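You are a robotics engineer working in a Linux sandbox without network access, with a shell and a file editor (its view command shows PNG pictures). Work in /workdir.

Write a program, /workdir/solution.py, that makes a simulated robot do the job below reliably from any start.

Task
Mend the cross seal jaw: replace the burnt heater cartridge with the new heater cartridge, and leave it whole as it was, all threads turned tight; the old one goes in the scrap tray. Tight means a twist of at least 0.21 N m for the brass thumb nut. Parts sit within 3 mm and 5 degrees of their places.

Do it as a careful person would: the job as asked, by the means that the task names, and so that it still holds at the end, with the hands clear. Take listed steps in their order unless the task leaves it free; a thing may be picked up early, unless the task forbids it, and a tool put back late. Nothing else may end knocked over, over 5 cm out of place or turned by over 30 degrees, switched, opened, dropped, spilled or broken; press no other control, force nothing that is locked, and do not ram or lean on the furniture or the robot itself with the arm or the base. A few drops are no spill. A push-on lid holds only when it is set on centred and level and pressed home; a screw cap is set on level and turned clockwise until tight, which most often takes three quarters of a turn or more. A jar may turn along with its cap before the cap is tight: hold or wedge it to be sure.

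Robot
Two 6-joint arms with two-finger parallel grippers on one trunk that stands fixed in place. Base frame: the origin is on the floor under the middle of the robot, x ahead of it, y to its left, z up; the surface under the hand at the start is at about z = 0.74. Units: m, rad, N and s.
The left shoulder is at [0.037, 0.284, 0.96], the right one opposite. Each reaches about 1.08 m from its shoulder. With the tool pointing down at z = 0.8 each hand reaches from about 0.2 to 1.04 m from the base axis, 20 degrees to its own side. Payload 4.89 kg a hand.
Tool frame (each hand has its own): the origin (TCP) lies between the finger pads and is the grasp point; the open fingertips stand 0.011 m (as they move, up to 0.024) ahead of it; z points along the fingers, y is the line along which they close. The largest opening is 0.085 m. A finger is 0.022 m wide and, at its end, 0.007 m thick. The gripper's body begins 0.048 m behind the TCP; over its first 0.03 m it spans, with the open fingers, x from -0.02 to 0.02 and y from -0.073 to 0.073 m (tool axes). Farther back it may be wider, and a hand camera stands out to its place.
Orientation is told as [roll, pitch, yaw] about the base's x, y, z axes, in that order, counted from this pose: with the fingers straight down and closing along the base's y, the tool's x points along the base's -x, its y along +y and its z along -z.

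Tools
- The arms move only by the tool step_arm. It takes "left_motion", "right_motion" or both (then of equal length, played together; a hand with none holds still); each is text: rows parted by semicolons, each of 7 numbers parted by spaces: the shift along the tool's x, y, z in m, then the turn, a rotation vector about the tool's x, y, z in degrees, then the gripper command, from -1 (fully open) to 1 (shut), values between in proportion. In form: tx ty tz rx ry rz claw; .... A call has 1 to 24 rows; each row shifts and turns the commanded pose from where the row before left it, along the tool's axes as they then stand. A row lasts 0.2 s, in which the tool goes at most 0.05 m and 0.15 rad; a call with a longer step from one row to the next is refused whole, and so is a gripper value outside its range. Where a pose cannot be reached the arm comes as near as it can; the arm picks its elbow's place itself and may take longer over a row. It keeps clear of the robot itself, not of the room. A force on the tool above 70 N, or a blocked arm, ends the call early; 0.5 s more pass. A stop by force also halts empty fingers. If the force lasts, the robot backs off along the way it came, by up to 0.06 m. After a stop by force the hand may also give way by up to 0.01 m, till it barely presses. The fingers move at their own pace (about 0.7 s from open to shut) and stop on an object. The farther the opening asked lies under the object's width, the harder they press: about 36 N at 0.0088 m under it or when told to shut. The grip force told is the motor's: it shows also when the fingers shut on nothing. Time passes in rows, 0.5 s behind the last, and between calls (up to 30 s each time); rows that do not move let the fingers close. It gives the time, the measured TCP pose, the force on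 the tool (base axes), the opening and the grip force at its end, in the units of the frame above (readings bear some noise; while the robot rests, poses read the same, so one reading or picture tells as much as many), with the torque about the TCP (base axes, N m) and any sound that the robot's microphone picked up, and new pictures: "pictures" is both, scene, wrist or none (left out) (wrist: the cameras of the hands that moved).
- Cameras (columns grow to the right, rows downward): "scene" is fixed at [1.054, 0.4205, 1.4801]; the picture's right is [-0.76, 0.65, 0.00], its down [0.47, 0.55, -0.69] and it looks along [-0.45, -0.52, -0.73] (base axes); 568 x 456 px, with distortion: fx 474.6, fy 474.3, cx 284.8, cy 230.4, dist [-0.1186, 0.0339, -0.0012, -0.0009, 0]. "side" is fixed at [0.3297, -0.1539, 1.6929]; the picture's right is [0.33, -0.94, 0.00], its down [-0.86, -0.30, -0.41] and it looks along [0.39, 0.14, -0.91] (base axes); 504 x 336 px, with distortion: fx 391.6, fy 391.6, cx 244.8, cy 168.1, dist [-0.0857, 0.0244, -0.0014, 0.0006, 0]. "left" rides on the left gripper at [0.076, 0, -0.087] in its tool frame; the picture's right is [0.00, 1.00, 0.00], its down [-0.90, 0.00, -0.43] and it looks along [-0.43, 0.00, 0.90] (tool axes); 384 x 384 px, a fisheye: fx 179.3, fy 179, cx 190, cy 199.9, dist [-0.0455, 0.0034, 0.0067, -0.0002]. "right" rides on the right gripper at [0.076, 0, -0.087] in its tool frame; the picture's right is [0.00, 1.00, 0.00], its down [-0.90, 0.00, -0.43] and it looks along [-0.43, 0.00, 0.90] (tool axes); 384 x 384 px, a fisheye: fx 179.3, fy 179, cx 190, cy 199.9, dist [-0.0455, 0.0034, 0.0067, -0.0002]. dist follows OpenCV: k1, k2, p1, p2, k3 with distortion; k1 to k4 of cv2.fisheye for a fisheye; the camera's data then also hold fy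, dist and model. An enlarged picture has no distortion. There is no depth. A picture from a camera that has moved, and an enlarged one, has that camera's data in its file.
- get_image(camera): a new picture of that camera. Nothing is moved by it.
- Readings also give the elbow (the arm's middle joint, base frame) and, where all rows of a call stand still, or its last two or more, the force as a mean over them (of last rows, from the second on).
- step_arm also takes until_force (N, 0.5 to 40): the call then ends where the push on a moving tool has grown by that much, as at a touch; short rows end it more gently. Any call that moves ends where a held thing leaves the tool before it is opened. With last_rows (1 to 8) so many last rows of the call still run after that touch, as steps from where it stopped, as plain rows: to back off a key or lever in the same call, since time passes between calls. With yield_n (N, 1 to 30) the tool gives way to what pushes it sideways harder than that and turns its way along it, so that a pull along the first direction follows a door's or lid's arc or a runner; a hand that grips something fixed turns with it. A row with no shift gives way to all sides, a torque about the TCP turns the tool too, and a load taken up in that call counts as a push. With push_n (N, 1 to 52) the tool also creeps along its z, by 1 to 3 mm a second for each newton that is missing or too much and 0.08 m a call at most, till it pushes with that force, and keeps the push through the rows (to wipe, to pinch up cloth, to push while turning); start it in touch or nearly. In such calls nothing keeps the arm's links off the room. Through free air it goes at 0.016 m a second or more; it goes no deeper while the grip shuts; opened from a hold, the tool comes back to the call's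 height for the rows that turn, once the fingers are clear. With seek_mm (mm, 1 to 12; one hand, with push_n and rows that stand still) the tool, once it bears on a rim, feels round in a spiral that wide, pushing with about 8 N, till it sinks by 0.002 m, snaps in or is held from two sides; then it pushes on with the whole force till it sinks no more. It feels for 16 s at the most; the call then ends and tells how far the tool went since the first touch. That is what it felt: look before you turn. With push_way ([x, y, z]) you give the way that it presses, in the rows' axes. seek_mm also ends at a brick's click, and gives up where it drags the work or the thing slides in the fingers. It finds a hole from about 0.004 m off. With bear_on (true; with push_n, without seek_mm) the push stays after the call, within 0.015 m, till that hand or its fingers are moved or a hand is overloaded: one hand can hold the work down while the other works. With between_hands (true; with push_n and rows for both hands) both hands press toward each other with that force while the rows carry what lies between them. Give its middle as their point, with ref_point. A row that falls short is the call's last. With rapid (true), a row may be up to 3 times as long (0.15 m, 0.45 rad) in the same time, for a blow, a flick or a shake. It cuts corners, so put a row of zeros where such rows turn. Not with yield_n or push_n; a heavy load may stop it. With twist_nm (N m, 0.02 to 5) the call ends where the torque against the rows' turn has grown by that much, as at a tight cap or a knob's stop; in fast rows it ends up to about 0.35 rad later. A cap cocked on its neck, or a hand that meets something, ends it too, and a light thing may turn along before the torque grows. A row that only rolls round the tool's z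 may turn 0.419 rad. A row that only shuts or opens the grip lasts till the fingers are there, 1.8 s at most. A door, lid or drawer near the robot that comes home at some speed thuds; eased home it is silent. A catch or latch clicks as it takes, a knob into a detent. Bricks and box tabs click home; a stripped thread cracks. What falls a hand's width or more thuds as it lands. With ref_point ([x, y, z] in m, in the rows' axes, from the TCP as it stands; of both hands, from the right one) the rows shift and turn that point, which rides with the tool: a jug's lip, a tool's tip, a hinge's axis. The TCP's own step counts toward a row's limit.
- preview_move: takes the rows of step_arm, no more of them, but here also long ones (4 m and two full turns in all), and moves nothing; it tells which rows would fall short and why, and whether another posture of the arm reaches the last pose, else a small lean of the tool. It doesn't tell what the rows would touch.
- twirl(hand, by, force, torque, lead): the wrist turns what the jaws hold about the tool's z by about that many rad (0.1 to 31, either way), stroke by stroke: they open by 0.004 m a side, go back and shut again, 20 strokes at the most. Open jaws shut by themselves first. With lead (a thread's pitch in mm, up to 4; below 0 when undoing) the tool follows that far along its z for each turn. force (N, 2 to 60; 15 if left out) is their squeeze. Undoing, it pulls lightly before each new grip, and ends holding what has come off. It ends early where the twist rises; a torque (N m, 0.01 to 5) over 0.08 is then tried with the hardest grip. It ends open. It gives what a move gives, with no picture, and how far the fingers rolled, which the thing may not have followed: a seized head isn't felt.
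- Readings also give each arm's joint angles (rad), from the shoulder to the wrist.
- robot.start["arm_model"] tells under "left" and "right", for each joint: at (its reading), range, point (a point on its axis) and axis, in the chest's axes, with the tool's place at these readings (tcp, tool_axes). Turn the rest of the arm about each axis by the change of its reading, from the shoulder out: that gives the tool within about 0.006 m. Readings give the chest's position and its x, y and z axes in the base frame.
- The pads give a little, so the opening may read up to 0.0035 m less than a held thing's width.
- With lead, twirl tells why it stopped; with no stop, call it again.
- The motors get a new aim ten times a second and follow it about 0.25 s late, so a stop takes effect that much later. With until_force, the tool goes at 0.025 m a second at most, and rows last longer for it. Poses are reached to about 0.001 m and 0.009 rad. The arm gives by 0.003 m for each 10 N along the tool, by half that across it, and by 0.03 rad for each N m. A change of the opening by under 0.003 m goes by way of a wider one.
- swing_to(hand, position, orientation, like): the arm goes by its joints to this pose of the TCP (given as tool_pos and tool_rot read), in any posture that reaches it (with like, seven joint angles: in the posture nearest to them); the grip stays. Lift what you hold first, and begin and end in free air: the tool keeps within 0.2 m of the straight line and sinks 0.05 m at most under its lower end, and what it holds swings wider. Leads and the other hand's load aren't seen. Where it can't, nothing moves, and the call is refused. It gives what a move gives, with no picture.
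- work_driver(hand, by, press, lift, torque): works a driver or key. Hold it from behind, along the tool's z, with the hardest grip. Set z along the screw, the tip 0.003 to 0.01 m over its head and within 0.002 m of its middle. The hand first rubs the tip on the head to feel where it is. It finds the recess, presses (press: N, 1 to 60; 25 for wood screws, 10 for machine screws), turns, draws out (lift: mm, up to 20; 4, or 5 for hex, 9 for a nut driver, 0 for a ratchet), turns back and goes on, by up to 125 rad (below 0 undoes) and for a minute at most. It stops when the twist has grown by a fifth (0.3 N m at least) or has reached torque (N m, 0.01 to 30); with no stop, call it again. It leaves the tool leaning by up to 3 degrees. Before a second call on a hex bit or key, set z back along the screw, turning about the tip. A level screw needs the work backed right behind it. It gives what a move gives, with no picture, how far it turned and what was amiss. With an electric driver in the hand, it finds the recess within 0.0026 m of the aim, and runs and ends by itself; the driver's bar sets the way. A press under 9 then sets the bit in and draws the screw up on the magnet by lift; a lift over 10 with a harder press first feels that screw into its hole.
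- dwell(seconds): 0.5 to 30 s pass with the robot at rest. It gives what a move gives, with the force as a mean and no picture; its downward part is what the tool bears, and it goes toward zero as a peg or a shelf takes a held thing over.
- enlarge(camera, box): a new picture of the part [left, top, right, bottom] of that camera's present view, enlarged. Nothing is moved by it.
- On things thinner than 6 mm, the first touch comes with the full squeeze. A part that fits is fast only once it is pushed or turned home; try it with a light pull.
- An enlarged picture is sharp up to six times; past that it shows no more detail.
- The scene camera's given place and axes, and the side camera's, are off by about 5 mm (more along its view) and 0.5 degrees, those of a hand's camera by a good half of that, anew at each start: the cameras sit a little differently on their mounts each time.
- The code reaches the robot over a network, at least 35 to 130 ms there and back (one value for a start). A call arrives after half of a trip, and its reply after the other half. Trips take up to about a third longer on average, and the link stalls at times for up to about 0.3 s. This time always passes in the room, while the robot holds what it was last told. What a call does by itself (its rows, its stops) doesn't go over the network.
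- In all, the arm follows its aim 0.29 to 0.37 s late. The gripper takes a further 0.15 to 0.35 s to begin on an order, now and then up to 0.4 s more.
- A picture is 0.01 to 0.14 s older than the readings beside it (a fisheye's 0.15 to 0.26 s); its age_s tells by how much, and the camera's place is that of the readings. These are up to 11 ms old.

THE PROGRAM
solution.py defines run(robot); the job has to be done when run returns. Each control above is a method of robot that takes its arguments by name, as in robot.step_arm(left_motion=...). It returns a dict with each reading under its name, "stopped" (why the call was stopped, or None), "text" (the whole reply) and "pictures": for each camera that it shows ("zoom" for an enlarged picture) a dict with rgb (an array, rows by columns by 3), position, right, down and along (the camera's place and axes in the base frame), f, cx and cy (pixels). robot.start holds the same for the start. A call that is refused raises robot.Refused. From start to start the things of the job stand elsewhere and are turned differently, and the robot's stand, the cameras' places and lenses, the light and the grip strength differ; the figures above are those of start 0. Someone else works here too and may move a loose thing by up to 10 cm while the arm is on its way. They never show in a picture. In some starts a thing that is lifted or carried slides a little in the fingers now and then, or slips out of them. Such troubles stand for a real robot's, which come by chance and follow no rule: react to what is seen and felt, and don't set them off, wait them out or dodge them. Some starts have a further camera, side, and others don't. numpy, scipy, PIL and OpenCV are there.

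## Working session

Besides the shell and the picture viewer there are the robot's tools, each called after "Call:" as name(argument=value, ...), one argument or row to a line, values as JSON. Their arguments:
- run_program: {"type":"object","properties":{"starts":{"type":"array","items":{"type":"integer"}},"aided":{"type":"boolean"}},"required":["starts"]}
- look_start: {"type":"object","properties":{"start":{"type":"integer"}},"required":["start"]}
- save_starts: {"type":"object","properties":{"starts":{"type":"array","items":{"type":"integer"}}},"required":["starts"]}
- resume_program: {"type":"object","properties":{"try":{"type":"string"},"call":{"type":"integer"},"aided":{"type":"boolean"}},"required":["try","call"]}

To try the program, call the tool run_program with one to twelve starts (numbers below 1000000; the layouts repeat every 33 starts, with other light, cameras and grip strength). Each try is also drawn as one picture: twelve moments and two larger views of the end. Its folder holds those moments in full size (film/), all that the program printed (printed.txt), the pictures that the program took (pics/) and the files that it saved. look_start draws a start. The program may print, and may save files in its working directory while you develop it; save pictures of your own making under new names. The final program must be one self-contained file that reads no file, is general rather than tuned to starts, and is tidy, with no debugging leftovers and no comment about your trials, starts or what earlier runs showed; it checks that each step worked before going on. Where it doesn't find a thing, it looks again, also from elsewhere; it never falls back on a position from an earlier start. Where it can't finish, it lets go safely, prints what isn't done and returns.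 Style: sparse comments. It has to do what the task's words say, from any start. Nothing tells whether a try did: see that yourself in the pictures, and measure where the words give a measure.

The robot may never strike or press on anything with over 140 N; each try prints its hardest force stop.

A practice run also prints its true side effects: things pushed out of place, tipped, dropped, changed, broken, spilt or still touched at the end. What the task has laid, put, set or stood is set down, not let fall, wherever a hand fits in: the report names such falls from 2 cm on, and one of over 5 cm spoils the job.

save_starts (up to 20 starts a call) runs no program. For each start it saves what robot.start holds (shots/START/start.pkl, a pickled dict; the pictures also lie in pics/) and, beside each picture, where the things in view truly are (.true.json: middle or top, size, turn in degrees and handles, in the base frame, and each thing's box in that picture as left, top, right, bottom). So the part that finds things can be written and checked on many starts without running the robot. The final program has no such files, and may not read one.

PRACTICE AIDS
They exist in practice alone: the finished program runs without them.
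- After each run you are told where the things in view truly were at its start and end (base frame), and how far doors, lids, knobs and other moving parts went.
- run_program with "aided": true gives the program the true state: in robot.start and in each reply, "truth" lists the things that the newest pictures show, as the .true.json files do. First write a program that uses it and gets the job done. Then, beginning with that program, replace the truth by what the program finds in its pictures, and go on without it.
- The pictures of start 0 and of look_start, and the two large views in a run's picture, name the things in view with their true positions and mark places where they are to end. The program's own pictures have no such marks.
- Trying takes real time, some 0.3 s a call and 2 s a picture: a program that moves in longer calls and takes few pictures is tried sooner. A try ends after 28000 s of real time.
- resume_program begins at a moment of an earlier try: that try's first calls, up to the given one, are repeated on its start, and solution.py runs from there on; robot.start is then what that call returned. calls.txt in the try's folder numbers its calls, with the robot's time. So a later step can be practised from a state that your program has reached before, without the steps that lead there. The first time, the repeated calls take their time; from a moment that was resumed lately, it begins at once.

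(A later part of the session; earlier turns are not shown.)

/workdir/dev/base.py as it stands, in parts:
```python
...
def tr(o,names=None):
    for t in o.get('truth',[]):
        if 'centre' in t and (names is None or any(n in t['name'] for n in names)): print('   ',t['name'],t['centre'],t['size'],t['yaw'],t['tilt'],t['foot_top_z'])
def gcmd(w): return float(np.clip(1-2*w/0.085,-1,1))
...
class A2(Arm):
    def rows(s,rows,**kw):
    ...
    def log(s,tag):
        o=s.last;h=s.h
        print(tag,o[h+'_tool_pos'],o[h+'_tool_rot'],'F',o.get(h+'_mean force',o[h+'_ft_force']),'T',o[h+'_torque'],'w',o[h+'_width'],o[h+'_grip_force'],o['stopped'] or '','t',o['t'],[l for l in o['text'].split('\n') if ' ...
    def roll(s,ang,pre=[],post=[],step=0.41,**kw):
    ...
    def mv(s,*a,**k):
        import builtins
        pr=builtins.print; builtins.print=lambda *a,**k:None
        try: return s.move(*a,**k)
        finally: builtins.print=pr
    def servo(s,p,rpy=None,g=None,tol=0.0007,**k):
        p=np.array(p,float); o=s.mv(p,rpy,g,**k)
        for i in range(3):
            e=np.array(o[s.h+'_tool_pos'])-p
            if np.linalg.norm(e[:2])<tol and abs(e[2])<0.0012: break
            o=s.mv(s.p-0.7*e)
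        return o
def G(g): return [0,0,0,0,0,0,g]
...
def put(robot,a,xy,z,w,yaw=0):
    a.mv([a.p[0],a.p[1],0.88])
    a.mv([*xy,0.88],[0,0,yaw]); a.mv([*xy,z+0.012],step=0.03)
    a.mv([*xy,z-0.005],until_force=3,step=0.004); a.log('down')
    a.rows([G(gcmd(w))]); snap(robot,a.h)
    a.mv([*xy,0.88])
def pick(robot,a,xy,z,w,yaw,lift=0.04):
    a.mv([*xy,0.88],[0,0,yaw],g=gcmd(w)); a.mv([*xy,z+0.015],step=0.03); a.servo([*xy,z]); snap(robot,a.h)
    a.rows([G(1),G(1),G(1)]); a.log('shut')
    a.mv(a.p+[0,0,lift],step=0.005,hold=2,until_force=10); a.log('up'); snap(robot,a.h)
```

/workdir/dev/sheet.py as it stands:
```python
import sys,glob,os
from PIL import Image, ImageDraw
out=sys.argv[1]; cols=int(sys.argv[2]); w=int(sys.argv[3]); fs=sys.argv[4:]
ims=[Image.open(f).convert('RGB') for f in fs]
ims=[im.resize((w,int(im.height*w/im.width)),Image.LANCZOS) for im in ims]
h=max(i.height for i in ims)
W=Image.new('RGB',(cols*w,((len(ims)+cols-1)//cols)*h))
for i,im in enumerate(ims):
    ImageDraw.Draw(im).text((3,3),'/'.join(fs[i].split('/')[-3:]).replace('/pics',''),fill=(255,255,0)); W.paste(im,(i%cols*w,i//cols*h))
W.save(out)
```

View /workdir/view/a.png

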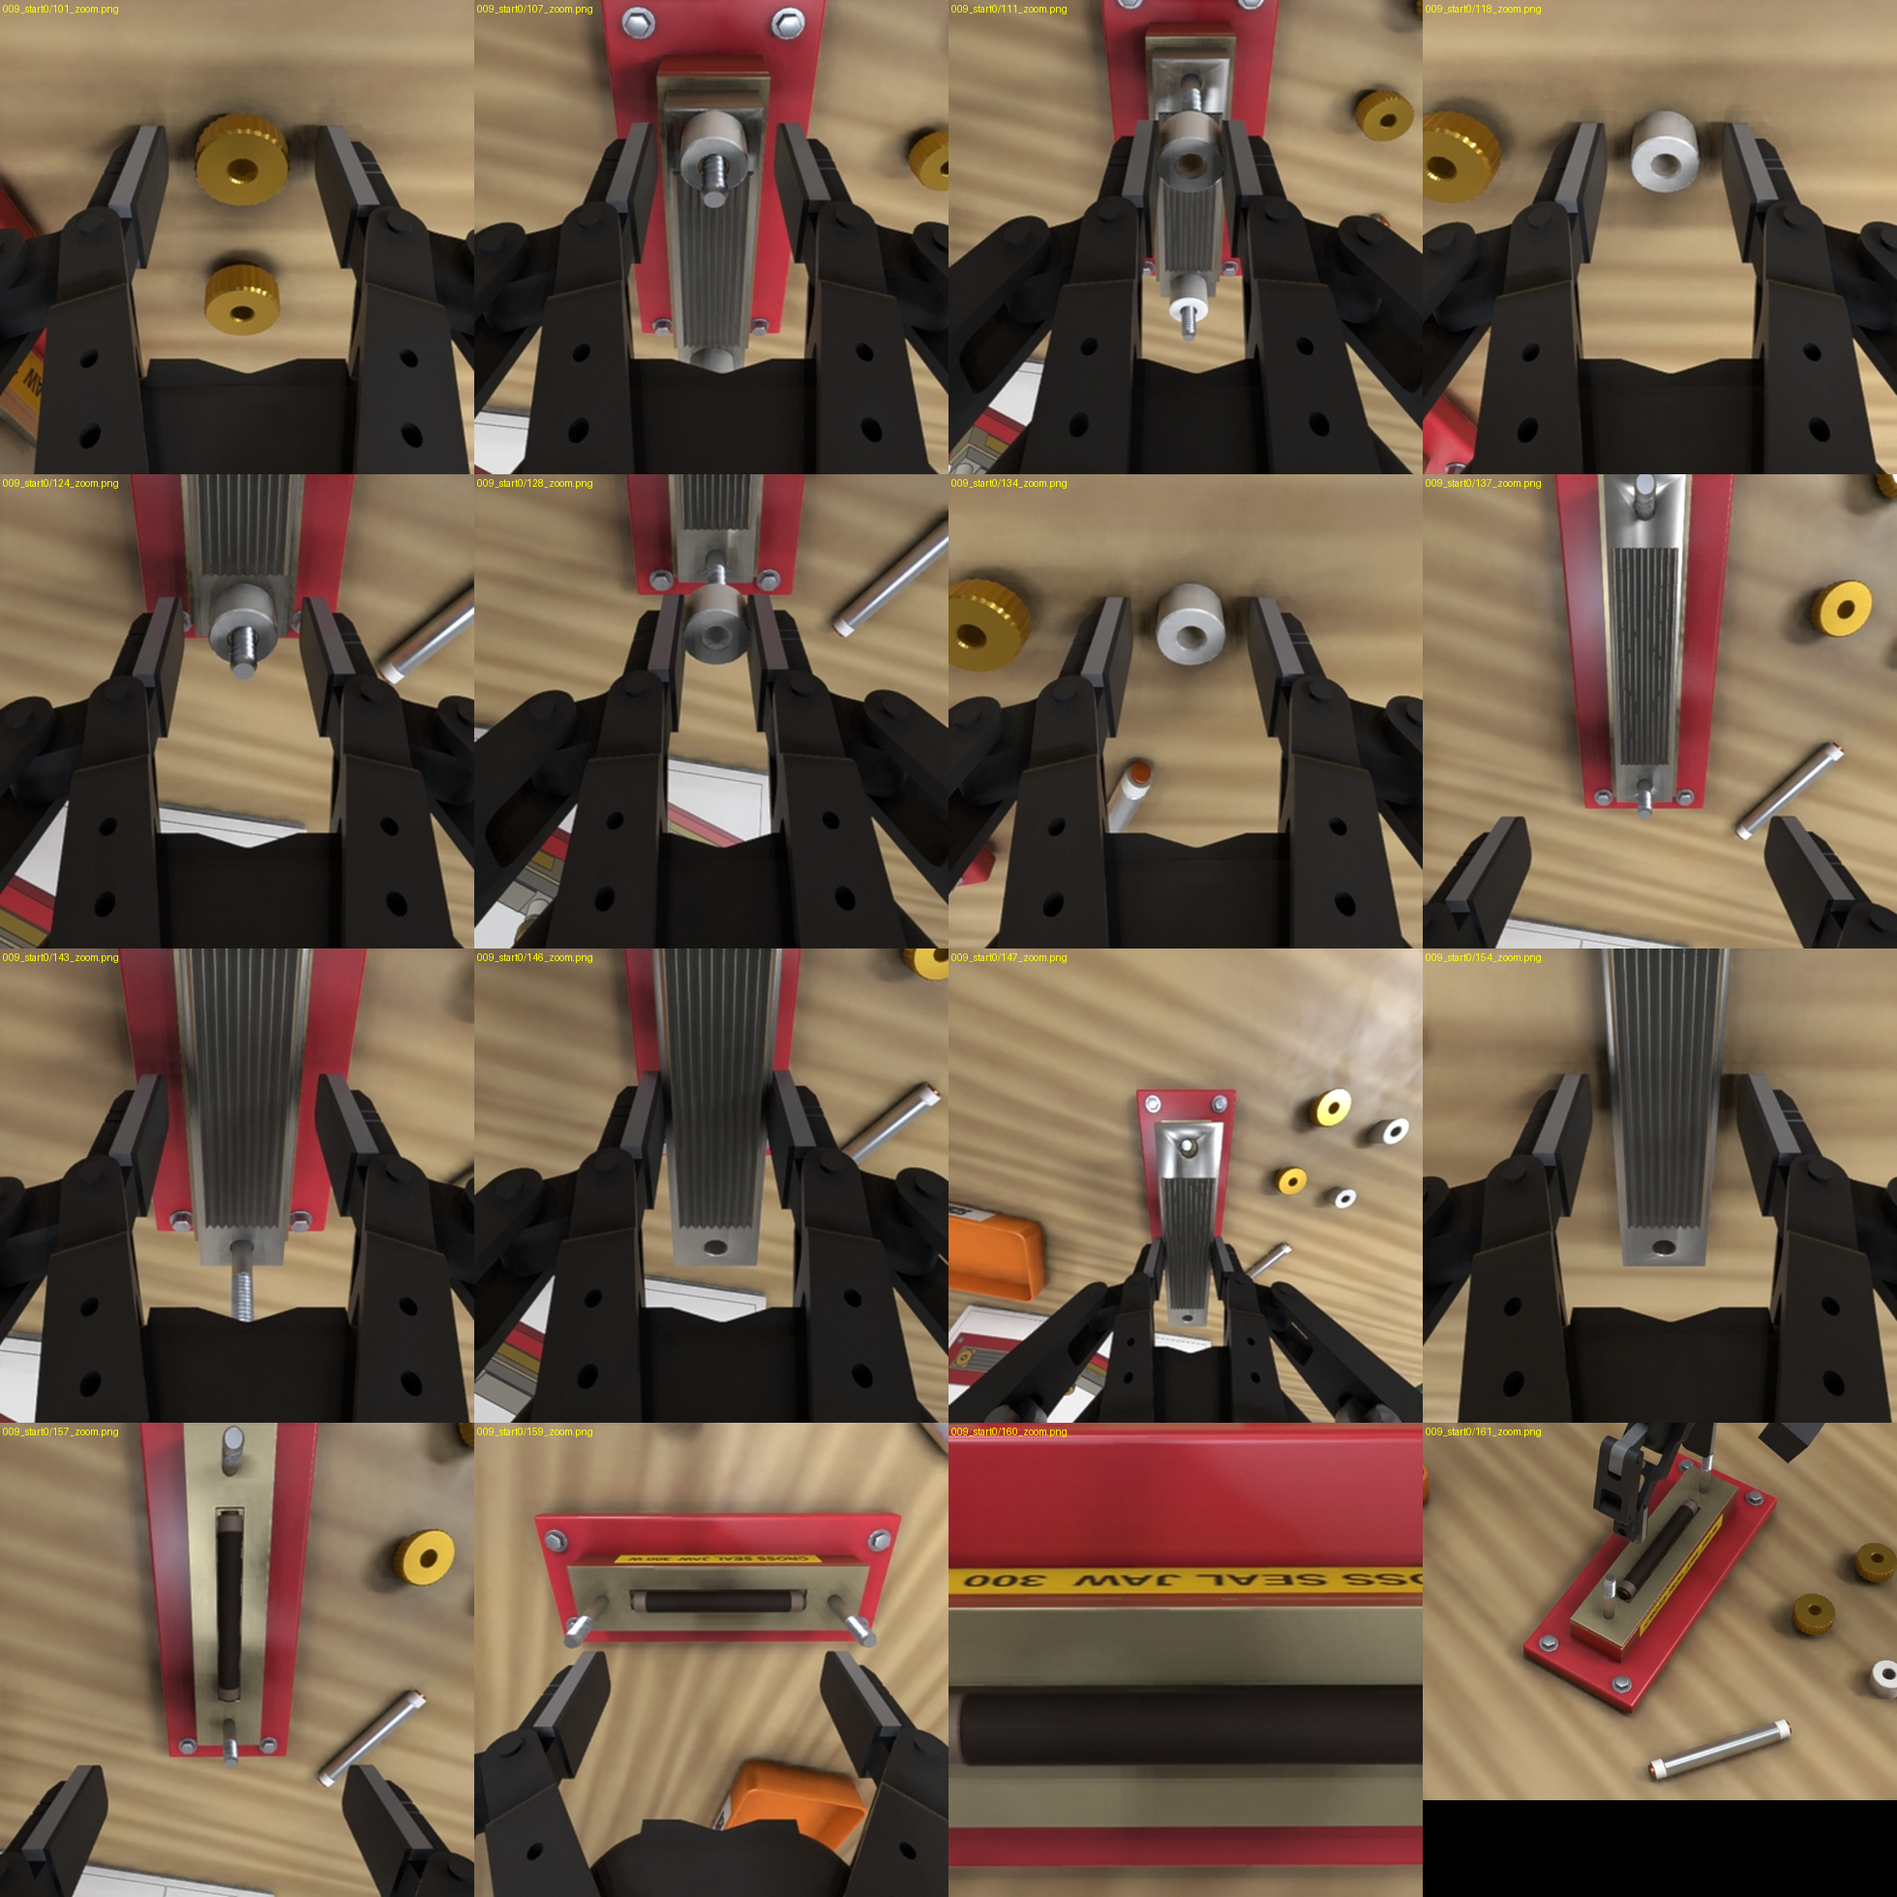

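```bash
cd /workdir; tail -1 runs/009*/calls.txt; sed -i "s/o\['stopped'\] or ''/(o['stopped'] or '')[8:60]/" dev/base.py; cat >> dev/base.py <<'E'
def pick_rod(robot,a,xy,zs,yaw):
    a.mv([a.p[0],a.p[1],0.87]); a.mv([*xy,0.87],[0,0,yaw],g=gcmd(0.024)); a.mv([*xy,zs+0.045],step=0.03); a.servo([*xy,zs+0.031])
    a.mv(a.p-[0,0,0.015],until_force=3,step=0.004); a.log('touch')
    a.mv(a.p+[0,0,0.0008],hold=2); a.log('back')
    a.rows([G(1),G(1),G(1)]); a.log('shut')
    a.mv(a.p+[0,0,0.03],step=0.006,hold=2); a.log('up'); robot.enlarge(camera=a.h,box=[90,120,290,320])
def insert(robot,a,xy,z0,z1,yaw,f=4):
    a.mv([a.p[0],a.p[1],0.88]); a.mv([*xy,0.88],[0,0,yaw]); a.mv([*xy,z0+0.008],step=0.03); a.servo([*xy,z0]); a.log('over')
    a.mv([a.p[0],a.p[1],z1-0.004],until_force=f,step=0.004); a.log('down')
    a.mv(hold=3); a.log('rest')
E
cat dev/base.py > solution.py; cat >> solution.py <<'E'
def run(robot):
    a=A2(robot,'left'); a.g=-1
    A=(0.592,0.040);B=(0.723,0.077);C=(0.6575,0.0585); Y=np.radians(16)
    pick_rod(robot,a,C,0.776,Y)
    put(robot,a,(0.70,-0.08),0.766,0.03)
    pick_rod(robot,a,(0.725,0.19),0.74,np.radians(-22))
    insert(robot,a,C,0.81,0.798,Y); a.rows([G(gcmd(0.024))]); a.mv([*C,0.85]); robot.enlarge(camera='left',box=[90,90,290,290])
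    pick(robot,a,(0.62,0.32),0.7675,0.05,0)
    insert(robot,a,C,0.854,0.803,Y,8); robot.enlarge(camera='left',box=[60,60,320,320])
    if a.last['left_tool_pos'][2]>0.806: return
    a.rows([G(gcmd(0.05))]); a.mv([*C,0.88])
    pick(robot,a,(0.53,0.23),0.7675,0.04,0)
    insert(robot,a,A,0.854,0.8175,Y)
    if a.last['left_tool_pos'][2]>0.82: return
    a.rows([G(gcmd(0.04))]); a.mv([*A,0.88])
    pick(robot,a,(0.601,0.229),0.7675,0.04,0)
    insert(robot,a,B,0.854,0.8175,Y)
    if a.last['left_tool_pos'][2]>0.82: return
    a.rows([G(gcmd(0.04))]); a.mv([*B,0.88])
    pick(robot,a,(0.6,0.161),0.767,0.046,0)
    insert(robot,a,A,0.853,0.840,2.4)
    tr(robot.get_image(camera='scene'))
E
```

```text
130 252.3 s get_image
```

Call:
resume_program(
  try="009_start0",
  call=130,
  aided=true,
)

```text
start 0: the program ran to its end; ended at 327 s after 58 calls; force stops 0; side effects: jaw bar is still touched; picture: runs/010_start0/film.png
truly, at the start (base frame, m): spare jaw block middle [0.658, 0.058, 0.78], turned -164.0 degrees; new heater cartridge middle [0.725, 0.19, 0.746], turned -22.0 degrees; ribbed crimp bar middle [0.658, 0.058, 0.784], turned -164.0 degrees; ceramic bush middle [0.723, 0.077, 0.798], turned -164.0 degrees; ceramic bush middle [0.592, 0.04, 0.798], turned -164.0 degrees; brass thumb nut middle [0.723, 0.077, 0.814], turned -164.0 degrees; brass thumb nut middle [0.592, 0.04, 0.814], turned -164.0 degrees; scrap tray top [0.795, -0.2, 0.744], turned -90.0 degrees; scrap tray middle [0.795, -0.2, 0.756], turned -90.0 degrees
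truly, at the end (base frame, m): spare jaw block middle [0.658, 0.058, 0.78], turned -164.0 degrees; new heater cartridge middle [0.656, 0.057, 0.78], turned 16.0 degrees; ribbed crimp bar middle [0.658, 0.058, 0.787], turned -164.0 degrees; ceramic bush middle [0.602, 0.229, 0.748], turned 180.0 degrees; ceramic bush middle [0.529, 0.23, 0.748], turned 180.0 degrees; brass thumb nut middle [0.53, 0.161, 0.748], turned -108.0 degrees; brass thumb nut middle [0.6, 0.161, 0.748], turned -139.0 degrees; burnt heater cartridge middle [0.698, -0.08, 0.746], turned -180.0 degrees; scrap tray top [0.795, -0.2, 0.744], turned -90.0 degrees; scrap tray middle [0.795, -0.2, 0.756], turned -90.0 degrees; jaw leaflet middle [1.02, -0.025, 0.873], turned -88.0 degrees
touch [0.6572, 0.0594, 0.7999] [0.002, 0.004, 0.276] F [0.7, 0.2, 0.2] T [0.0, -0.01, -0.01] w 0.0244 0.1 in row 4 (left hand): the force on the tool changed  t 261.4 
back [0.658, 0.0603, 0.8008] [0.004, 0.004, 0.276] F [-0.38, -0.01, -0.28] T [0.01, -0.02, 0.0] w 0.0244 0.1  t 262.7 
shut [0.6581, 0.0598, 0.8011] [0.002, 0.004, 0.276] F [0.31, -1.26, 0.44] T [-0.04, 0.01, 0.0] w 0.0123 35.7  t 264.4 
up [0.657, 0.059, 0.8306] [0.004, 0.004, 0.276] F [0.04, -0.02, -0.31] T [0.0, -0.02, -0.01] w 0.0123 35.9  t 266.8 
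down [0.6992, -0.0798, 0.769] [-0.002, -0.002, 0.004] F [0.0, 0.4, 1.7] T [-0.02, 0.06, 0.06] w 0.0123 35.9 in row 5 (left hand): the force on the tool changed  t 272.6 
touch [0.7255, 0.1904, 0.7639] [0.0, 0.002, -0.386] F [0.4, -0.6, 0.0] T [-0.01, -0.01, 0.0] w 0.0244 0.0 in row 4 (left hand): the force on the tool changed  t 284.1 
back [0.7263, 0.1896, 0.7641] [0.0, 0.002, -0.386] F [-0.01, -0.07, 0.26] T [0.03, -0.01, -0.02] w 0.0244 0.1  t 285.4 
shut [0.7263, 0.1896, 0.7645] [0.0, 0.0, -0.386] F [0.01, -0.18, 0.63] T [-0.01, -0.02, -0.01] w 0.0126 35.6  t 287.4 
up [0.7247, 0.1898, 0.7938] [0.0, 0.002, -0.386] F [0.0, 0.13, -0.47] T [-0.02, -0.04, 0.03] w 0.0126 35.9  t 289.7 
over [0.6571, 0.0588, 0.8091] [0.005, 0.0, 0.278] F [0.0, 0.0, -1.2] T [0.0, 0.0, -0.02] w 0.0126 35.8  t 296.1 
down [0.6569, 0.0587, 0.8004] [0.003, 0.0, 0.278] F [-0.4, -0.4, -0.3] T [0.01, -0.01, 0.01] w 0.0126 35.0 in row 5 (left hand): the force on the tool changed  t 297.7 
rest [0.6573, 0.0574, 0.8005] [0.003, 0.0, 0.278] F [-0.04, -0.23, -0.06] T [0.0, 0.0, -0.01] w 0.0126 36.2  t 299.3 
shut [0.6196, 0.3201, 0.7674] [-0.002, -0.005, -0.005] F [-0.15, 0.19, 0.57] T [0.06, -0.45, 0.03] w 0.0343 35.7  t 309.5 
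up [0.6218, 0.3199, 0.8071] [-0.002, -0.004, -0.005] F [-0.14, -0.48, -4.92] T [-0.02, 0.0, -0.02] w 0.0343 35.5  t 312.4 
over [0.6567, 0.0586, 0.8541] [-0.003, 0.001, 0.276] F [-0.5, -0.1, -5.3] T [0.03, 0.02, 0.03] w 0.0343 35.7  t 322.3 
down [0.658, 0.0582, 0.8081] [0.0, 0.005, 0.276] F [0.1, -0.6, -4.6] T [0.01, 0.04, 0.0] w 0.0343 35.3 in row 14 (left hand): the force on the tool changed t 325.8 
rest [0.6579, 0.0583, 0.8081] [0.0, 0.005, 0.276] F [0.04, -0.05, -3.18] T [0.0, 0.06, -0.03] w 0.0343 36.0  t 327.3
```

```bash
cd /workdir; cut -c1-190 runs/010*/printed.txt | head -26;  tail -1 runs/010*/calls.txt; python3 dev/sheet.py view/a.png 5 390 $(ls runs/010_start0/pics/*zoom*.png | tail -15)
```

```text
touch [0.6572, 0.0594, 0.7999] [0.002, 0.004, 0.276] F [0.7, 0.2, 0.2] T [0.0, -0.01, -0.01] w 0.0244 0.1 in row 4 (left hand): the force on the tool changed  t 261.4 
back [0.658, 0.0603, 0.8008] [0.004, 0.004, 0.276] F [-0.38, -0.01, -0.28] T [0.01, -0.02, 0.0] w 0.0244 0.1  t 262.7 
shut [0.6581, 0.0598, 0.8011] [0.002, 0.004, 0.276] F [0.31, -1.26, 0.44] T [-0.04, 0.01, 0.0] w 0.0123 35.7  t 264.4 
up [0.657, 0.059, 0.8306] [0.004, 0.004, 0.276] F [0.04, -0.02, -0.31] T [0.0, -0.02, -0.01] w 0.0123 35.9  t 266.8 
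down [0.6992, -0.0798, 0.769] [-0.002, -0.002, 0.004] F [0.0, 0.4, 1.7] T [-0.02, 0.06, 0.06] w 0.0123 35.9 in row 5 (left hand): the force on the tool changed  t 272.6 
touch [0.7255, 0.1904, 0.7639] [0.0, 0.002, -0.386] F [0.4, -0.6, 0.0] T [-0.01, -0.01, 0.0] w 0.0244 0.0 in row 4 (left hand): the force on the tool changed  t 284.1 
back [0.7263, 0.1896, 0.7641] [0.0, 0.002, -0.386] F [-0.01, -0.07, 0.26] T [0.03, -0.01, -0.02] w 0.0244 0.1  t 285.4 
shut [0.7263, 0.1896, 0.7645] [0.0, 0.0, -0.386] F [0.01, -0.18, 0.63] T [-0.01, -0.02, -0.01] w 0.0126 35.6  t 287.4 
up [0.7247, 0.1898, 0.7938] [0.0, 0.002, -0.386] F [0.0, 0.13, -0.47] T [-0.02, -0.04, 0.03] w 0.0126 35.9  t 289.7 
over [0.6571, 0.0588, 0.8091] [0.005, 0.0, 0.278] F [0.0, 0.0, -1.2] T [0.0, 0.0, -0.02] w 0.0126 35.8  t 296.1 
down [0.6569, 0.0587, 0.8004] [0.003, 0.0, 0.278] F [-0.4, -0.4, -0.3] T [0.01, -0.01, 0.01] w 0.0126 35.0 in row 5 (left hand): the force on the tool changed  t 297.7 
rest [0.6573, 0.0574, 0.8005] [0.003, 0.0, 0.278] F [-0.04, -0.23, -0.06] T [0.0, 0.0, -0.01] w 0.0126 36.2  t 299.3 
shut [0.6196, 0.3201, 0.7674] [-0.002, -0.005, -0.005] F [-0.15, 0.19, 0.57] T [0.06, -0.45, 0.03] w 0.0343 35.7  t 309.5 
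up [0.6218, 0.3199, 0.8071] [-0.002, -0.004, -0.005] F [-0.14, -0.48, -4.92] T [-0.02, 0.0, -0.02] w 0.0343 35.5  t 312.4 
over [0.6567, 0.0586, 0.8541] [-0.003, 0.001, 0.276] F [-0.5, -0.1, -5.3] T [0.03, 0.02, 0.03] w 0.0343 35.7  t 322.3 
down [0.658, 0.0582, 0.8081] [0.0, 0.005, 0.276] F [0.1, -0.6, -4.6] T [0.01, 0.04, 0.0] w 0.0343 35.3 in row 14 (left hand): the force on the tool changed t 325.8 
rest [0.6579, 0.0583, 0.8081] [0.0, 0.005, 0.276] F [0.04, -0.05, -3.18] T [0.0, 0.06, -0.03] w 0.0343 36.0  t 327.3 
188 327.4 s enlarge
```

View /workdir/view/a.png

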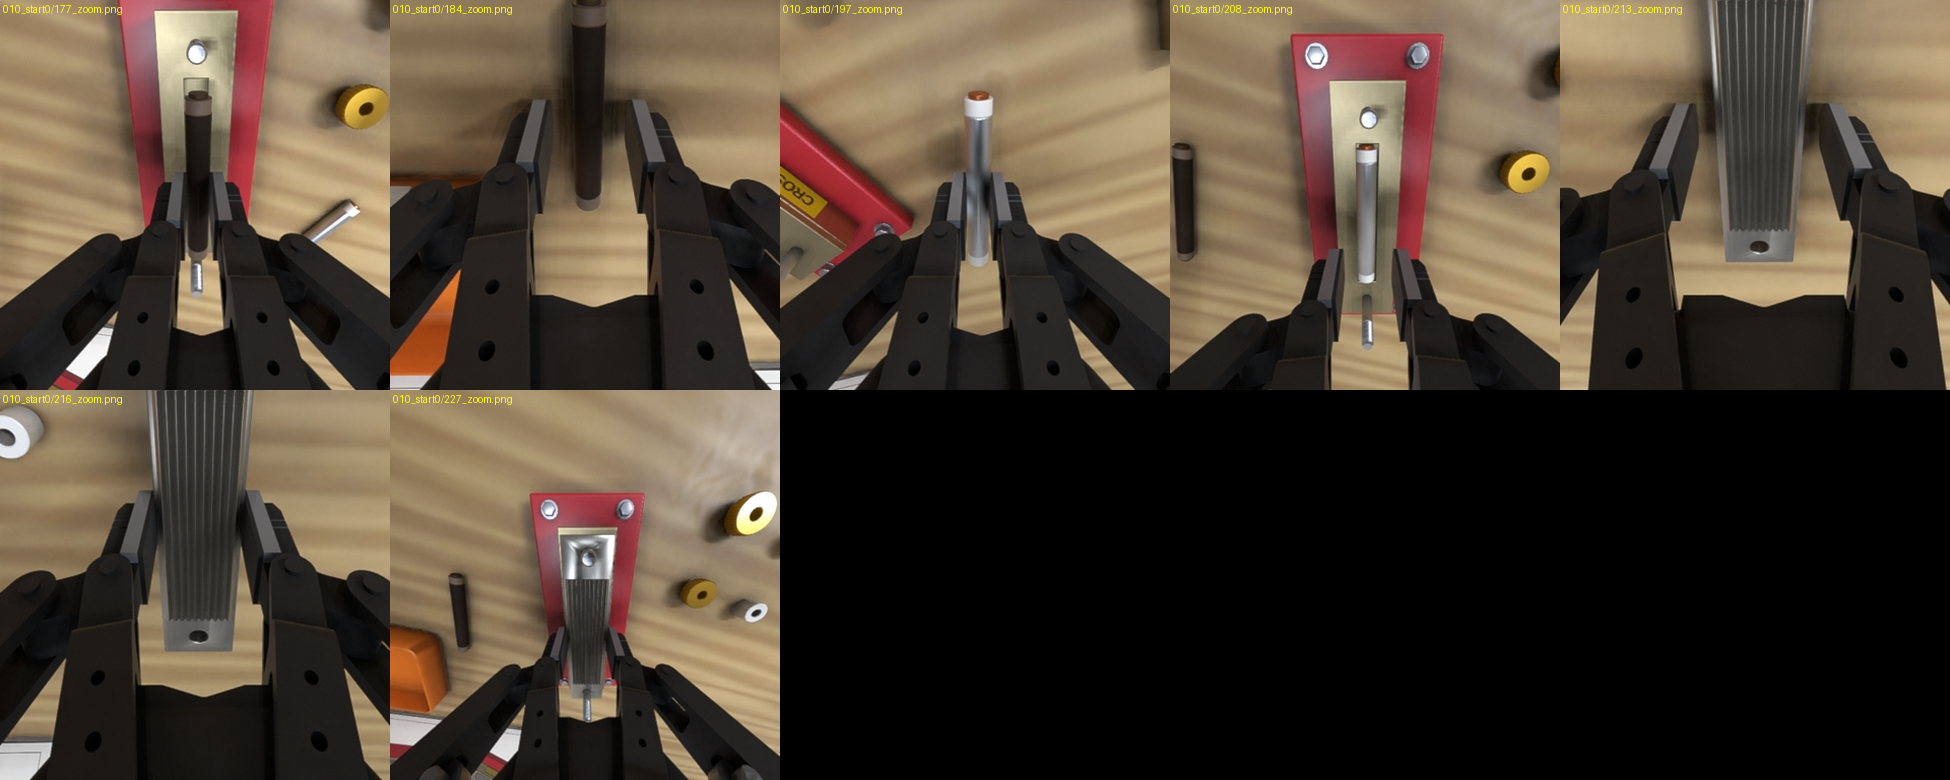

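```bash
cd /workdir; cat >> dev/base.py <<'E'
def probe(a,xy,u,offs,z0,z1,f=4):
    for d in offs:
        q=np.array(xy)+np.array(u)*d/1000
        a.servo([*q,z0]); e=(np.array(a.last['left_tool_pos'][:2])-xy)*1000
        a.mv([a.p[0],a.p[1],z1-0.003],until_force=f,step=0.004)
        a.mv(hold=2); o=a.last
        print('probe',d,'e',np.round([e@u,e@[-u[1],u[0]]],1),'depth',round((o['left_tool_pos'][2]-z1)*1000,1),'end',np.round(((np.array(o['left_tool_pos'][:2])-xy)*1000)@np.array([u,[-u[1],u[0]]]).T,1),o['left_mean force'],o['left_torque'])
        a.mv([a.p[0],a.p[1],z0],step=0.01)
E
cat dev/base.py > solution.py; cat >> solution.py <<'E'
def run(robot):
    a=A2(robot,'left'); a.g=-1
    A=(0.592,0.040);B=(0.723,0.077);C=(0.6575,0.0585); Y=np.radians(16)
    u=np.array([np.cos(Y),np.sin(Y)]);v=np.array([-u[1],u[0]])
    pick_rod(robot,a,C,0.776,Y)
    put(robot,a,(0.70,-0.08),0.766,0.03)
    pick(robot,a,(0.725,0.19),0.7683,0.024,np.radians(-22))
    a.mv([a.p[0],a.p[1],0.87]);a.mv([*C,0.87],[0,0,Y]);a.mv([*C,0.82])
    probe(a,C,u,[-3,-2,-1,0,1,2,3],0.809,0.8003)
    probe(a,C,v,[-3,-2,2,3],0.809,0.8003)
    tr(robot.get_image(camera='left'),['new','block'])
E
```

```text
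(no output)
```

Call:
resume_program(
  try="009_start0",
  call=130,
  aided=true,
)

```text
start 0: the program ran to its end; ended at 348 s after 82 calls; force stops 0; side effects: jaw heater is still touched; picture: runs/011_start0/film.png
truly, at the start (base frame, m): spare jaw block middle [0.658, 0.058, 0.78], turned -164.0 degrees; new heater cartridge middle [0.725, 0.19, 0.746], turned -22.0 degrees; ribbed crimp bar middle [0.658, 0.058, 0.784], turned -164.0 degrees; ceramic bush middle [0.723, 0.077, 0.798], turned -164.0 degrees; ceramic bush middle [0.592, 0.04, 0.798], turned -164.0 degrees; brass thumb nut middle [0.723, 0.077, 0.814], turned -164.0 degrees; brass thumb nut middle [0.592, 0.04, 0.814], turned -164.0 degrees; scrap tray top [0.795, -0.2, 0.744], turned -90.0 degrees; scrap tray middle [0.795, -0.2, 0.756], turned -90.0 degrees
truly, at the end (base frame, m): spare jaw block middle [0.658, 0.058, 0.78], turned -164.0 degrees; new heater cartridge middle [0.656, 0.061, 0.788], turned 16.0 degrees; ribbed crimp bar middle [0.62, 0.321, 0.748], turned 180.0 degrees; ceramic bush middle [0.602, 0.229, 0.748], turned 180.0 degrees; ceramic bush middle [0.529, 0.23, 0.748], turned 180.0 degrees; brass thumb nut middle [0.53, 0.161, 0.748], turned -108.0 degrees; brass thumb nut middle [0.6, 0.161, 0.748], turned -139.0 degrees; burnt heater cartridge middle [0.7, -0.08, 0.746], turned -180.0 degrees; scrap tray top [0.795, -0.2, 0.744], turned -90.0 degrees; scrap tray middle [0.795, -0.2, 0.756], turned -90.0 degrees; jaw leaflet middle [1.02, -0.025, 0.873], turned -88.0 degrees
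touch [0.6575, 0.0592, 0.7998] [0.003, 0.003, 0.272] F [0.1, 0.5, 0.6] T [0.0, 0.0, 0.0] w 0.0244 0.0 in row 4 (left hand): the force on the tool changed  t 260.3 
back [0.6575, 0.0592, 0.7999] [0.003, 0.003, 0.272] F [0.01, -0.15, 0.49] T [-0.02, -0.03, 0.0] w 0.0244 0.1  t 261.6 
shut [0.657, 0.0593, 0.8002] [0.003, 0.003, 0.272] F [0.18, -0.19, 0.1] T [-0.02, -0.01, 0.03] w 0.0127 36.0  t 263.3 
up [0.6561, 0.0597, 0.8313] [0.003, 0.003, 0.272] F [-0.23, -0.16, -0.54] T [-0.01, 0.05, -0.01] w 0.0127 35.9  t 265.7 
down [0.6999, -0.0799, 0.77] [0.0, -0.003, 0.002] F [0.4, -0.7, 0.1] T [0.0, 0.07, 0.02] w 0.0127 35.8 in row 5 (left hand): the force on the tool changed  t 271.6 
shut [0.7253, 0.19, 0.7687] [0.0, 0.002, -0.381] F [0.23, -0.03, 0.12] T [0.02, 0.01, 0.0] w 0.0126 36.0  t 281.9 
up [0.7241, 0.1894, 0.8084] [0.0, 0.0, -0.381] F [-0.1, 0.17, -0.43] T [0.0, -0.05, -0.02] w 0.0126 36.1  t 284.9 
probe -3 e [-2.5  0.4] depth 3.6 end [-3.1 -0. ] [0.07, -0.28, -0.35] [0.01, -0.01, 0.01]
probe -2 e [-1.7 -0. ] depth 2.9 end [-1.7 -0.5] [0.01, 0.16, -0.51] [0.0, 0.0, -0.02]
probe -1 e [-0.9  0.2] depth 2.0 end [-1.1  0.7] [0.12, 0.05, -0.13] [0.01, 0.05, 0.01]
probe 0 e [-0.9  0.2] depth 1.8 end [0.  0.7] [0.03, -0.17, -0.2] [0.01, -0.05, 0.0]
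probe 1 e [ 1.2 -0.6] depth 1.5 end [ 1.8 -0.9] [0.05, -0.16, -0.29] [0.03, -0.01, 0.01]
probe 2 e [ 1.8 -0.2] depth 1.5 end [1.8 0.1] [0.07, 0.08, -0.56] [0.02, 0.0, -0.01]
probe 3 e [ 2.9 -0. ] depth 4.5 end [2.8 0.8] [-0.06, -0.02, -0.45] [-0.01, -0.03, -0.03]
probe -3 e [-3.1 -0.3] depth 2.9 end [-2.7  0.3] [-0.01, 0.18, -0.06] [-0.02, -0.02, -0.01]
probe -2 e [-1.4  0.1] depth 0.2 end [-0.9 -0.5] [-0.13, 0.35, 0.06] [0.01, -0.05, 0.05]
probe 2 e [2.2 0.6] depth 1.8 end [2.2 0.3] [0.38, -1.6, -0.13] [-0.01, 0.0, -0.02]
probe 3 e [ 3.3 -0.1] depth 2.1 end [ 2.1 -1.1] [0.21, -0.83, -0.1] [0.0, 0.01, -0.04]
    spare jaw block [0.658, 0.058, 0.78] [0.22, 0.09, 0.08] -164.0 0 [0.74, 0.82]
    new heater cartridge [0.656, 0.061, 0.788] [0.1, 0.012, 0.012] 16.0 0 [0.782, 0.794]
```

```bash
cd /workdir; tail -1 runs/011*/calls.txt
```

```text
212 347.8 s get_image
```

```bash
cd /workdir; cat >> dev/base.py <<'E'
def press(a,z1,f=4,extra=0.003):
    n=int(np.ceil((a.p[2]-z1)/0.005)); d=(a.p[2]-z1)/n
    o=a.rows([[0,0,d,0,0,0,a.g]]*n+[[0,0,extra,0,0,0,a.g],G(a.g),G(a.g)],until_force=f,last_rows=3)
    return o
def probe(a,xy,u,offs,z0,z1,f=4):
    for d in offs:
        q=np.array(xy)+np.array(u)*d/1000
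        a.servo([*q,z0]); e=(np.array(a.last['left_tool_pos'][:2])-xy)*1000
        o=press(a,z1,f)
        print('probe',d,'e',np.round([e@u,e@[-u[1],u[0]]],1),'depth',round((o['left_tool_pos'][2]-z1)*1000,1),'end',np.round(((np.array(o['left_tool_pos'][:2])-xy)*1000)@np.array([u,[-u[1],u[0]]]).T,1),o.get('left_mean force',o['left_ft_force']),o['left_torque'],bool(o['stopped']))
        a.mv([a.p[0],a.p[1],z0],step=0.01)
def seat(a,xy,z0,z1,w,f=4):
    a.servo([*xy,z0]); press(a,z1,f); a.log('seat')
    if a.last['left_tool_pos'][2]>z1+0.002: raise SystemExit
    a.rows([[0,0,-0.002,0,0,0,a.g],G(gcmd(w))]); a.mv([*xy,0.87])
def over(a,xy,z,yaw):
    a.mv([a.p[0],a.p[1],0.87]);a.mv([*xy,0.87],[0,0,yaw]);a.mv([*xy,z],step=0.02)
E
cat dev/base.py > solution.py; cat >> solution.py <<'E'
def run(robot):
    a=A2(robot,'left'); a.g=1
    A=(0.592,0.040);B=(0.723,0.077);C=(0.6575,0.0585); Y=np.radians(16)
    u=np.array([np.cos(Y),np.sin(Y)]);v=np.array([-u[1],u[0]])
    a.mv(rpy=[0,0,Y])
    probe(a,C,u,[-2,0,3],0.809,0.8003)
    seat(a,C+u*0.0007,0.809,0.8003,0.024)
    pick(robot,a,(0.62,0.3205),0.7675,0.05,0)
    over(a,C,0.856,Y)
    probe(a,C,u,[-3,-2,2,3],0.851,0.835)
    seat(a,C,0.851,0.8035,0.05)
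    pick(robot,a,(0.529,0.23),0.7675,0.04,0)
    over(a,A,0.856,Y)
    probe(a,A,u,[-3,-2,2,3],0.851,0.835)
    seat(a,A,0.851,0.8175,0.04)
    pick(robot,a,(0.602,0.229),0.7675,0.04,0)
    over(a,B,0.856,Y)
    seat(a,B,0.851,0.8175,0.04)
    pick(robot,a,(0.6,0.161),0.767,0.046,0)
    over(a,A,0.856,2.4)
    probe(a,A,u,[-3,-2,2,3,0],0.851,0.839)
    tr(robot.get_image(camera='scene'))
E
```

```text
(no output)
```

Call:
resume_program(
  try="011_start0",
  call=212,
  aided=true,
)

```text
start 0: the program crashed; ended at 407 s after 50 calls; force stops 0; side effects: jaw bar is still touched; picture: runs/012_start0/film.png
truly, at the start (base frame, m): spare jaw block middle [0.658, 0.058, 0.78], turned -164.0 degrees; new heater cartridge middle [0.725, 0.19, 0.746], turned -22.0 degrees; ribbed crimp bar middle [0.658, 0.058, 0.784], turned -164.0 degrees; ceramic bush middle [0.723, 0.077, 0.798], turned -164.0 degrees; ceramic bush middle [0.592, 0.04, 0.798], turned -164.0 degrees; brass thumb nut middle [0.723, 0.077, 0.814], turned -164.0 degrees; brass thumb nut middle [0.592, 0.04, 0.814], turned -164.0 degrees; scrap tray top [0.795, -0.2, 0.744], turned -90.0 degrees; scrap tray middle [0.795, -0.2, 0.756], turned -90.0 degrees
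truly, at the end (base frame, m): spare jaw block middle [0.658, 0.058, 0.78], turned -164.0 degrees; new heater cartridge middle [0.657, 0.059, 0.778], turned 16.0 degrees; ribbed crimp bar middle [0.659, 0.06, 0.832], turned -164.0 degrees; ceramic bush middle [0.602, 0.229, 0.748], turned 180.0 degrees; ceramic bush middle [0.529, 0.23, 0.748], turned 180.0 degrees; brass thumb nut middle [0.53, 0.161, 0.748], turned -108.0 degrees; brass thumb nut middle [0.6, 0.161, 0.748], turned -139.0 degrees; burnt heater cartridge middle [0.7, -0.08, 0.746], turned -180.0 degrees; scrap tray top [0.795, -0.2, 0.744], turned -90.0 degrees; scrap tray middle [0.795, -0.2, 0.756], turned -90.0 degrees; jaw leaflet middle [1.02, -0.025, 0.873], turned -88.0 degrees
probe -2 e [-1.4 -0.2] depth 1.4 end [-1.5 -0.3] [0.25, 0.08, -0.31] [-0.06, -0.01, 0.0] False
probe 0 e [-0.5  0.1] depth 1.8 end [-0.5  0.2] [-0.34, -0.03, -0.87] [0.01, -0.02, 0.0] False
probe 3 e [ 2.4 -0.3] depth 3.3 end [ 3.3 -0.1] [-0.12, 0.36, 0.87] [0.0, -0.04, 0.02] True
seat [0.6575, 0.0593, 0.8003] [-0.002, -0.003, 0.281] F [-0.17, -0.03, 1.63] T [-0.03, 0.01, 0.0] w 0.0124 36.2 in row 5 (left hand): the force on the tool changed  t 366.9 
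shut [0.6202, 0.3205, 0.7674] [-0.002, 0.0, -0.002] F [-0.22, 0.15, 0.64] T [-0.01, 0.01, -0.01] w 0.0339 35.7  t 377.1 
up [0.6189, 0.3179, 0.8067] [-0.002, 0.002, -0.002] F [-0.13, -0.07, -5.0] T [0.0, -0.01, 0.02] w 0.0339 36.3  t 380.1 
probe -3 e [-3.2 -0.3] depth 12.9 end [-3.5 -0.8] [0.36, 1.99, 3.03] [0.12, -0.33, 0.1] False
probe -2 e [-1.6 -0.6] depth 13.1 end [-1.8 -0.3] [-0.39, 0.14, -4.97] [0.01, 0.01, -0.02] False
probe 2 e [2.7 0.3] depth 12.8 end [2.7 0.3] [-0.13, 0.1, -2.69] [0.01, 0.12, -0.02] False
solution.py:122: RuntimeWarning: divide by zero encountered in scalar divide
  n=int(np.ceil((a.p[2]-z1)/0.005)); d=(a.p[2]-z1)/n
Traceback (most recent call last):
  File "solution.py", line 147, in run
    probe(a,C,u,[-3,-2,2,3],0.851,0.835)
    ~~~~~^^^^^^^^^^^^^^^^^^^^^^^^^^^^^^^
  File "solution.py", line 129, in probe
    o=press(a,z1,f)
  File "solution.py", line 123, in press
    o=a.rows([[0,0,d,0,0,0,a.g]]*n+[[0,0,extra,0,0,0,a.g],G(a.g),G(a.g)],until_force=f,last_rows=3)
  File "solution.py", line 56, in rows
    o=s.r.step_arm(**{s.h+'_motion':';'.join(' '.join('%.6f'%v for v in r) for r in rows)},**kw)
Refused: last_rows goes with until_force, without extend_with, and is less than the rows
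```

```bash
cd /workdir; tail -1 runs/012*/calls.txt; grep -E "probe|seat" runs/012*/printed.txt | head -16
```

```text
261 406.4 s step_arm
probe -2 e [-1.4 -0.2] depth 1.4 end [-1.5 -0.3] [0.25, 0.08, -0.31] [-0.06, -0.01, 0.0] False
probe 0 e [-0.5  0.1] depth 1.8 end [-0.5  0.2] [-0.34, -0.03, -0.87] [0.01, -0.02, 0.0] False
probe 3 e [ 2.4 -0.3] depth 3.3 end [ 3.3 -0.1] [-0.12, 0.36, 0.87] [0.0, -0.04, 0.02] True
seat [0.6575, 0.0593, 0.8003] [-0.002, -0.003, 0.281] F [-0.17, -0.03, 1.63] T [-0.03, 0.01, 0.0] w 0.0124 36.2 in row 5 (left hand): the force on the tool changed  t 366.9 
probe -3 e [-3.2 -0.3] depth 12.9 end [-3.5 -0.8] [0.36, 1.99, 3.03] [0.12, -0.33, 0.1] False
probe -2 e [-1.6 -0.6] depth 13.1 end [-1.8 -0.3] [-0.39, 0.14, -4.97] [0.01, 0.01, -0.02] False
probe 2 e [2.7 0.3] depth 12.8 end [2.7 0.3] [-0.13, 0.1, -2.69] [0.01, 0.12, -0.02] False
    probe(a,C,u,[-3,-2,2,3],0.851,0.835)
  File "solution.py", line 129, in probe
```

```bash
cd /workdir; grep -n "" runs/012*/calls.txt | sed -n '225,245p' | tr '\n' ';'; cat > dev/hand0.py <<'E'
import numpy as np, cv2
from scipy.spatial.transform import Rotation as Rot
DOWN = np.diag([-1.0, 1.0, -1.0])
def rz(a): return Rot.from_rotvec([0,0,a]).as_matrix()
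def claw(w): return float(np.clip(1-2*w/0.085,-1,1))
def tr(o,names=None):
    for t in o.get('truth',[]):
        if 'centre' in t and (names is None or any(n in t['name'] for n in names)): print('   ',t['name'][:12],t['centre'],t['yaw'],t['tilt'])
class Hand:
    def __init__(s, robot, side, grip=-1.0):
        s.robot, s.side, s.grip = robot, side, grip
        s.read(robot.start); s.p, s.R = s.pos.copy(), s.rot.copy()
    def read(s, o):
        g=lambda k:o[s.side+'_'+k]
        s.o=o; s.pos=np.array(g('tool_pos')); s.rot=Rot.from_euler('xyz',g('tool_rot')).as_matrix()@DOWN
        s.force=np.array(o.get(s.side+'_mean force',g('ft_force'))); s.torque=np.array(g('torque')); s.width=g('width'); s.q=g('joint angles'); s.stopped=o['stopped']
    def play(s, rows, **kw):
        for i in range(0,len(rows),24):
            part=rows[i:i+24]
            s.read(s.robot.step_arm(**{s.side+'_motion':';'.join(' '.join('%.6f'%v for v in r) for r in part)},**kw))
            s.grip=part[-1][6]
            if s.stopped:
                s.p=s.pos.copy()
                if any(any(r[3:6]) for r in part) or 'measured' in s.stopped: s.R=s.rot.copy()
                return False
            for r in part:
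                s.p=s.p+s.R@np.array(r[:3]); s.R=s.R@Rot.from_rotvec(np.radians(r[3:6])).as_matrix()
        return True
    def still(s,n=1,g=None): return [[0]*6+[s.grip if g is None else g]]*n
    def go(s,p=None,yaw=None,g=None,step=0.04,hold=0,R=None,**kw):
        p=s.p if p is None else np.array(p,float)
        if R is None: R=s.R if yaw is None else rz(yaw)@DOWN
        if g is not None: s.grip=g
        rv=Rot.from_matrix(s.R.T@R).as_rotvec()
        n=int(max(1,np.ceil(np.linalg.norm(p-s.p)/step),np.ceil(np.linalg.norm(rv)/0.14)))
        rows=[];Rc=s.R
        for i in range(n):
            rows.append([*(Rc.T@(p-s.p)/n),*np.round(np.degrees(rv/n),6),s.grip]);Rc=Rc@Rot.from_rotvec(rv/n).as_matrix()
        return s.play(rows+s.still(hold),**kw)
    def servo(s,p,yaw=None,tol=0.0007,**k):
        p=np.array(p,float); R=s.R if yaw is None else rz(yaw)@DOWN
        s.go(p,R=R,**k)
        for i in range(3):
            e=s.pos-p
            if np.linalg.norm(e[:2])<tol and abs(e[2])<0.0012: break
            s.p=s.p+0.7*e; s.go(p,R=R)
    def roll(s,ang,pre=[],post=[],step=0.41,**kw):
        n=int(np.ceil(abs(ang)/step)); g=pre[-1][6] if pre else s.grip
        return s.play(pre+[[0,0,0,0,0,-np.degrees(ang/n),g]]*n+post,**kw)
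    def log(s,tag):
        o=s.o;h=s.side
        print(tag,o[h+'_tool_pos'],o[h+'_tool_rot'],'F',s.force.round(1).tolist(),'T',o[h+'_torque'],'w',s.width,(s.stopped or '')[8:55],'t',o['t'],[o[k] for k in o if 'sound' in k] or '')
    def press(s,z1,f=4,extra=0.003):
        s.go([*s.p[:2],z1-0.002],step=0.005,until_force=f)
        s.go([*s.p[:2],s.pos[2]-extra],hold=2)
E
cat > dev/exp.py <<'E'
def probe(a,xy,u,offs,z0,z1,f=4):
    for d in offs:
        q=np.array(xy)+np.array(u)*d/1000
        a.servo([*q,z0]); e=(a.pos[:2]-xy)*1000
        a.press(z1,f)
        print('probe',d,'e',np.round([e@u,e@[-u[1],u[0]]],1),'depth',round((a.pos[2]-z1)*1000,1),'end',np.round(((a.pos[:2]-xy)*1000)@np.array([u,[-u[1],u[0]]]).T,1),a.force.round(1),a.torque)
        a.go([a.p[0],a.p[1],z0],step=0.01)
def seat(a,xy,z0,z1,w,f=4):
    a.servo([*xy,z0]); a.press(z1,f); a.log('seat')
    if a.pos[2]>z1+0.002: raise SystemExit
    a.play([[0,0,-0.002,0,0,0,a.grip]]+a.still(1,claw(w))); a.go([*xy,0.87])
def over(a,xy,z,yaw):
    a.go([a.p[0],a.p[1],0.87]);a.go([*xy,0.87],yaw);a.go([*xy,z],step=0.02)
def pick(a,xy,z,w,yaw,lift=0.04):
    a.go([*xy,0.87],yaw,g=claw(w)); a.go([*xy,z+0.015],step=0.03); a.servo([*xy,z])
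    a.play(a.still(1,1)); a.log('shut')
    a.go(a.p+[0,0,lift],step=0.01)
E
cat dev/hand0.py dev/exp.py > solution.py; cat >> solution.py <<'E'
def run(robot):
    a=Hand(robot,'left',1.0)
    A=(0.592,0.040);B=(0.723,0.077);C=(0.6575,0.0585); Y=np.radians(16)
    u=np.array([np.cos(Y),np.sin(Y)]);v=np.array([-u[1],u[0]])
    a.go([*a.pos[:2],0.856]); a.p=a.pos.copy()
    probe(a,C,u,[-3,-2,2,3],0.851,0.838)
    seat(a,C,0.851,0.8035,0.05)
    pick(a,(0.529,0.23),0.7675,0.04,0)
    over(a,A,0.856,Y)
    probe(a,A,u,[-3,-2,2,3],0.851,0.838)
    seat(a,A,0.851,0.8175,0.04)
    pick(a,(0.602,0.229),0.7675,0.04,0)
    over(a,B,0.856,Y)
    seat(a,B,0.851,0.8175,0.04)
    pick(a,(0.6,0.161),0.767,0.046,0)
    over(a,A,0.856,2.4)
    probe(a,A,u,[-3,-2,2,3,0],0.851,0.839)
    tr(robot.get_image(camera='scene'))
E
```

```text
225:225 362.1 s step_arm;226:226 363.4 s step_arm;227:227 364.4 s step_arm;228:228 365.3 s step_arm;229:229 366.9 s step_arm;230:230 368.4 s step_arm;231:231 369.6 s step_arm;232:232 371.7 s step_arm;233:233 373.3 s step_arm;234:234 374.2 s step_arm;235:235 375.1 s step_arm;236:236 375.2 s enlarge;237:237 377.1 s step_arm;238:238 380.1 s step_arm;239:239 380.2 s enlarge;240:240 381.3 s step_arm;241:241 383.6 s step_arm;242:242 384.6 s step_arm;243:243 385.5 s step_arm;244:244 386.5 s step_arm;245:245 389.0 s step_arm;
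```

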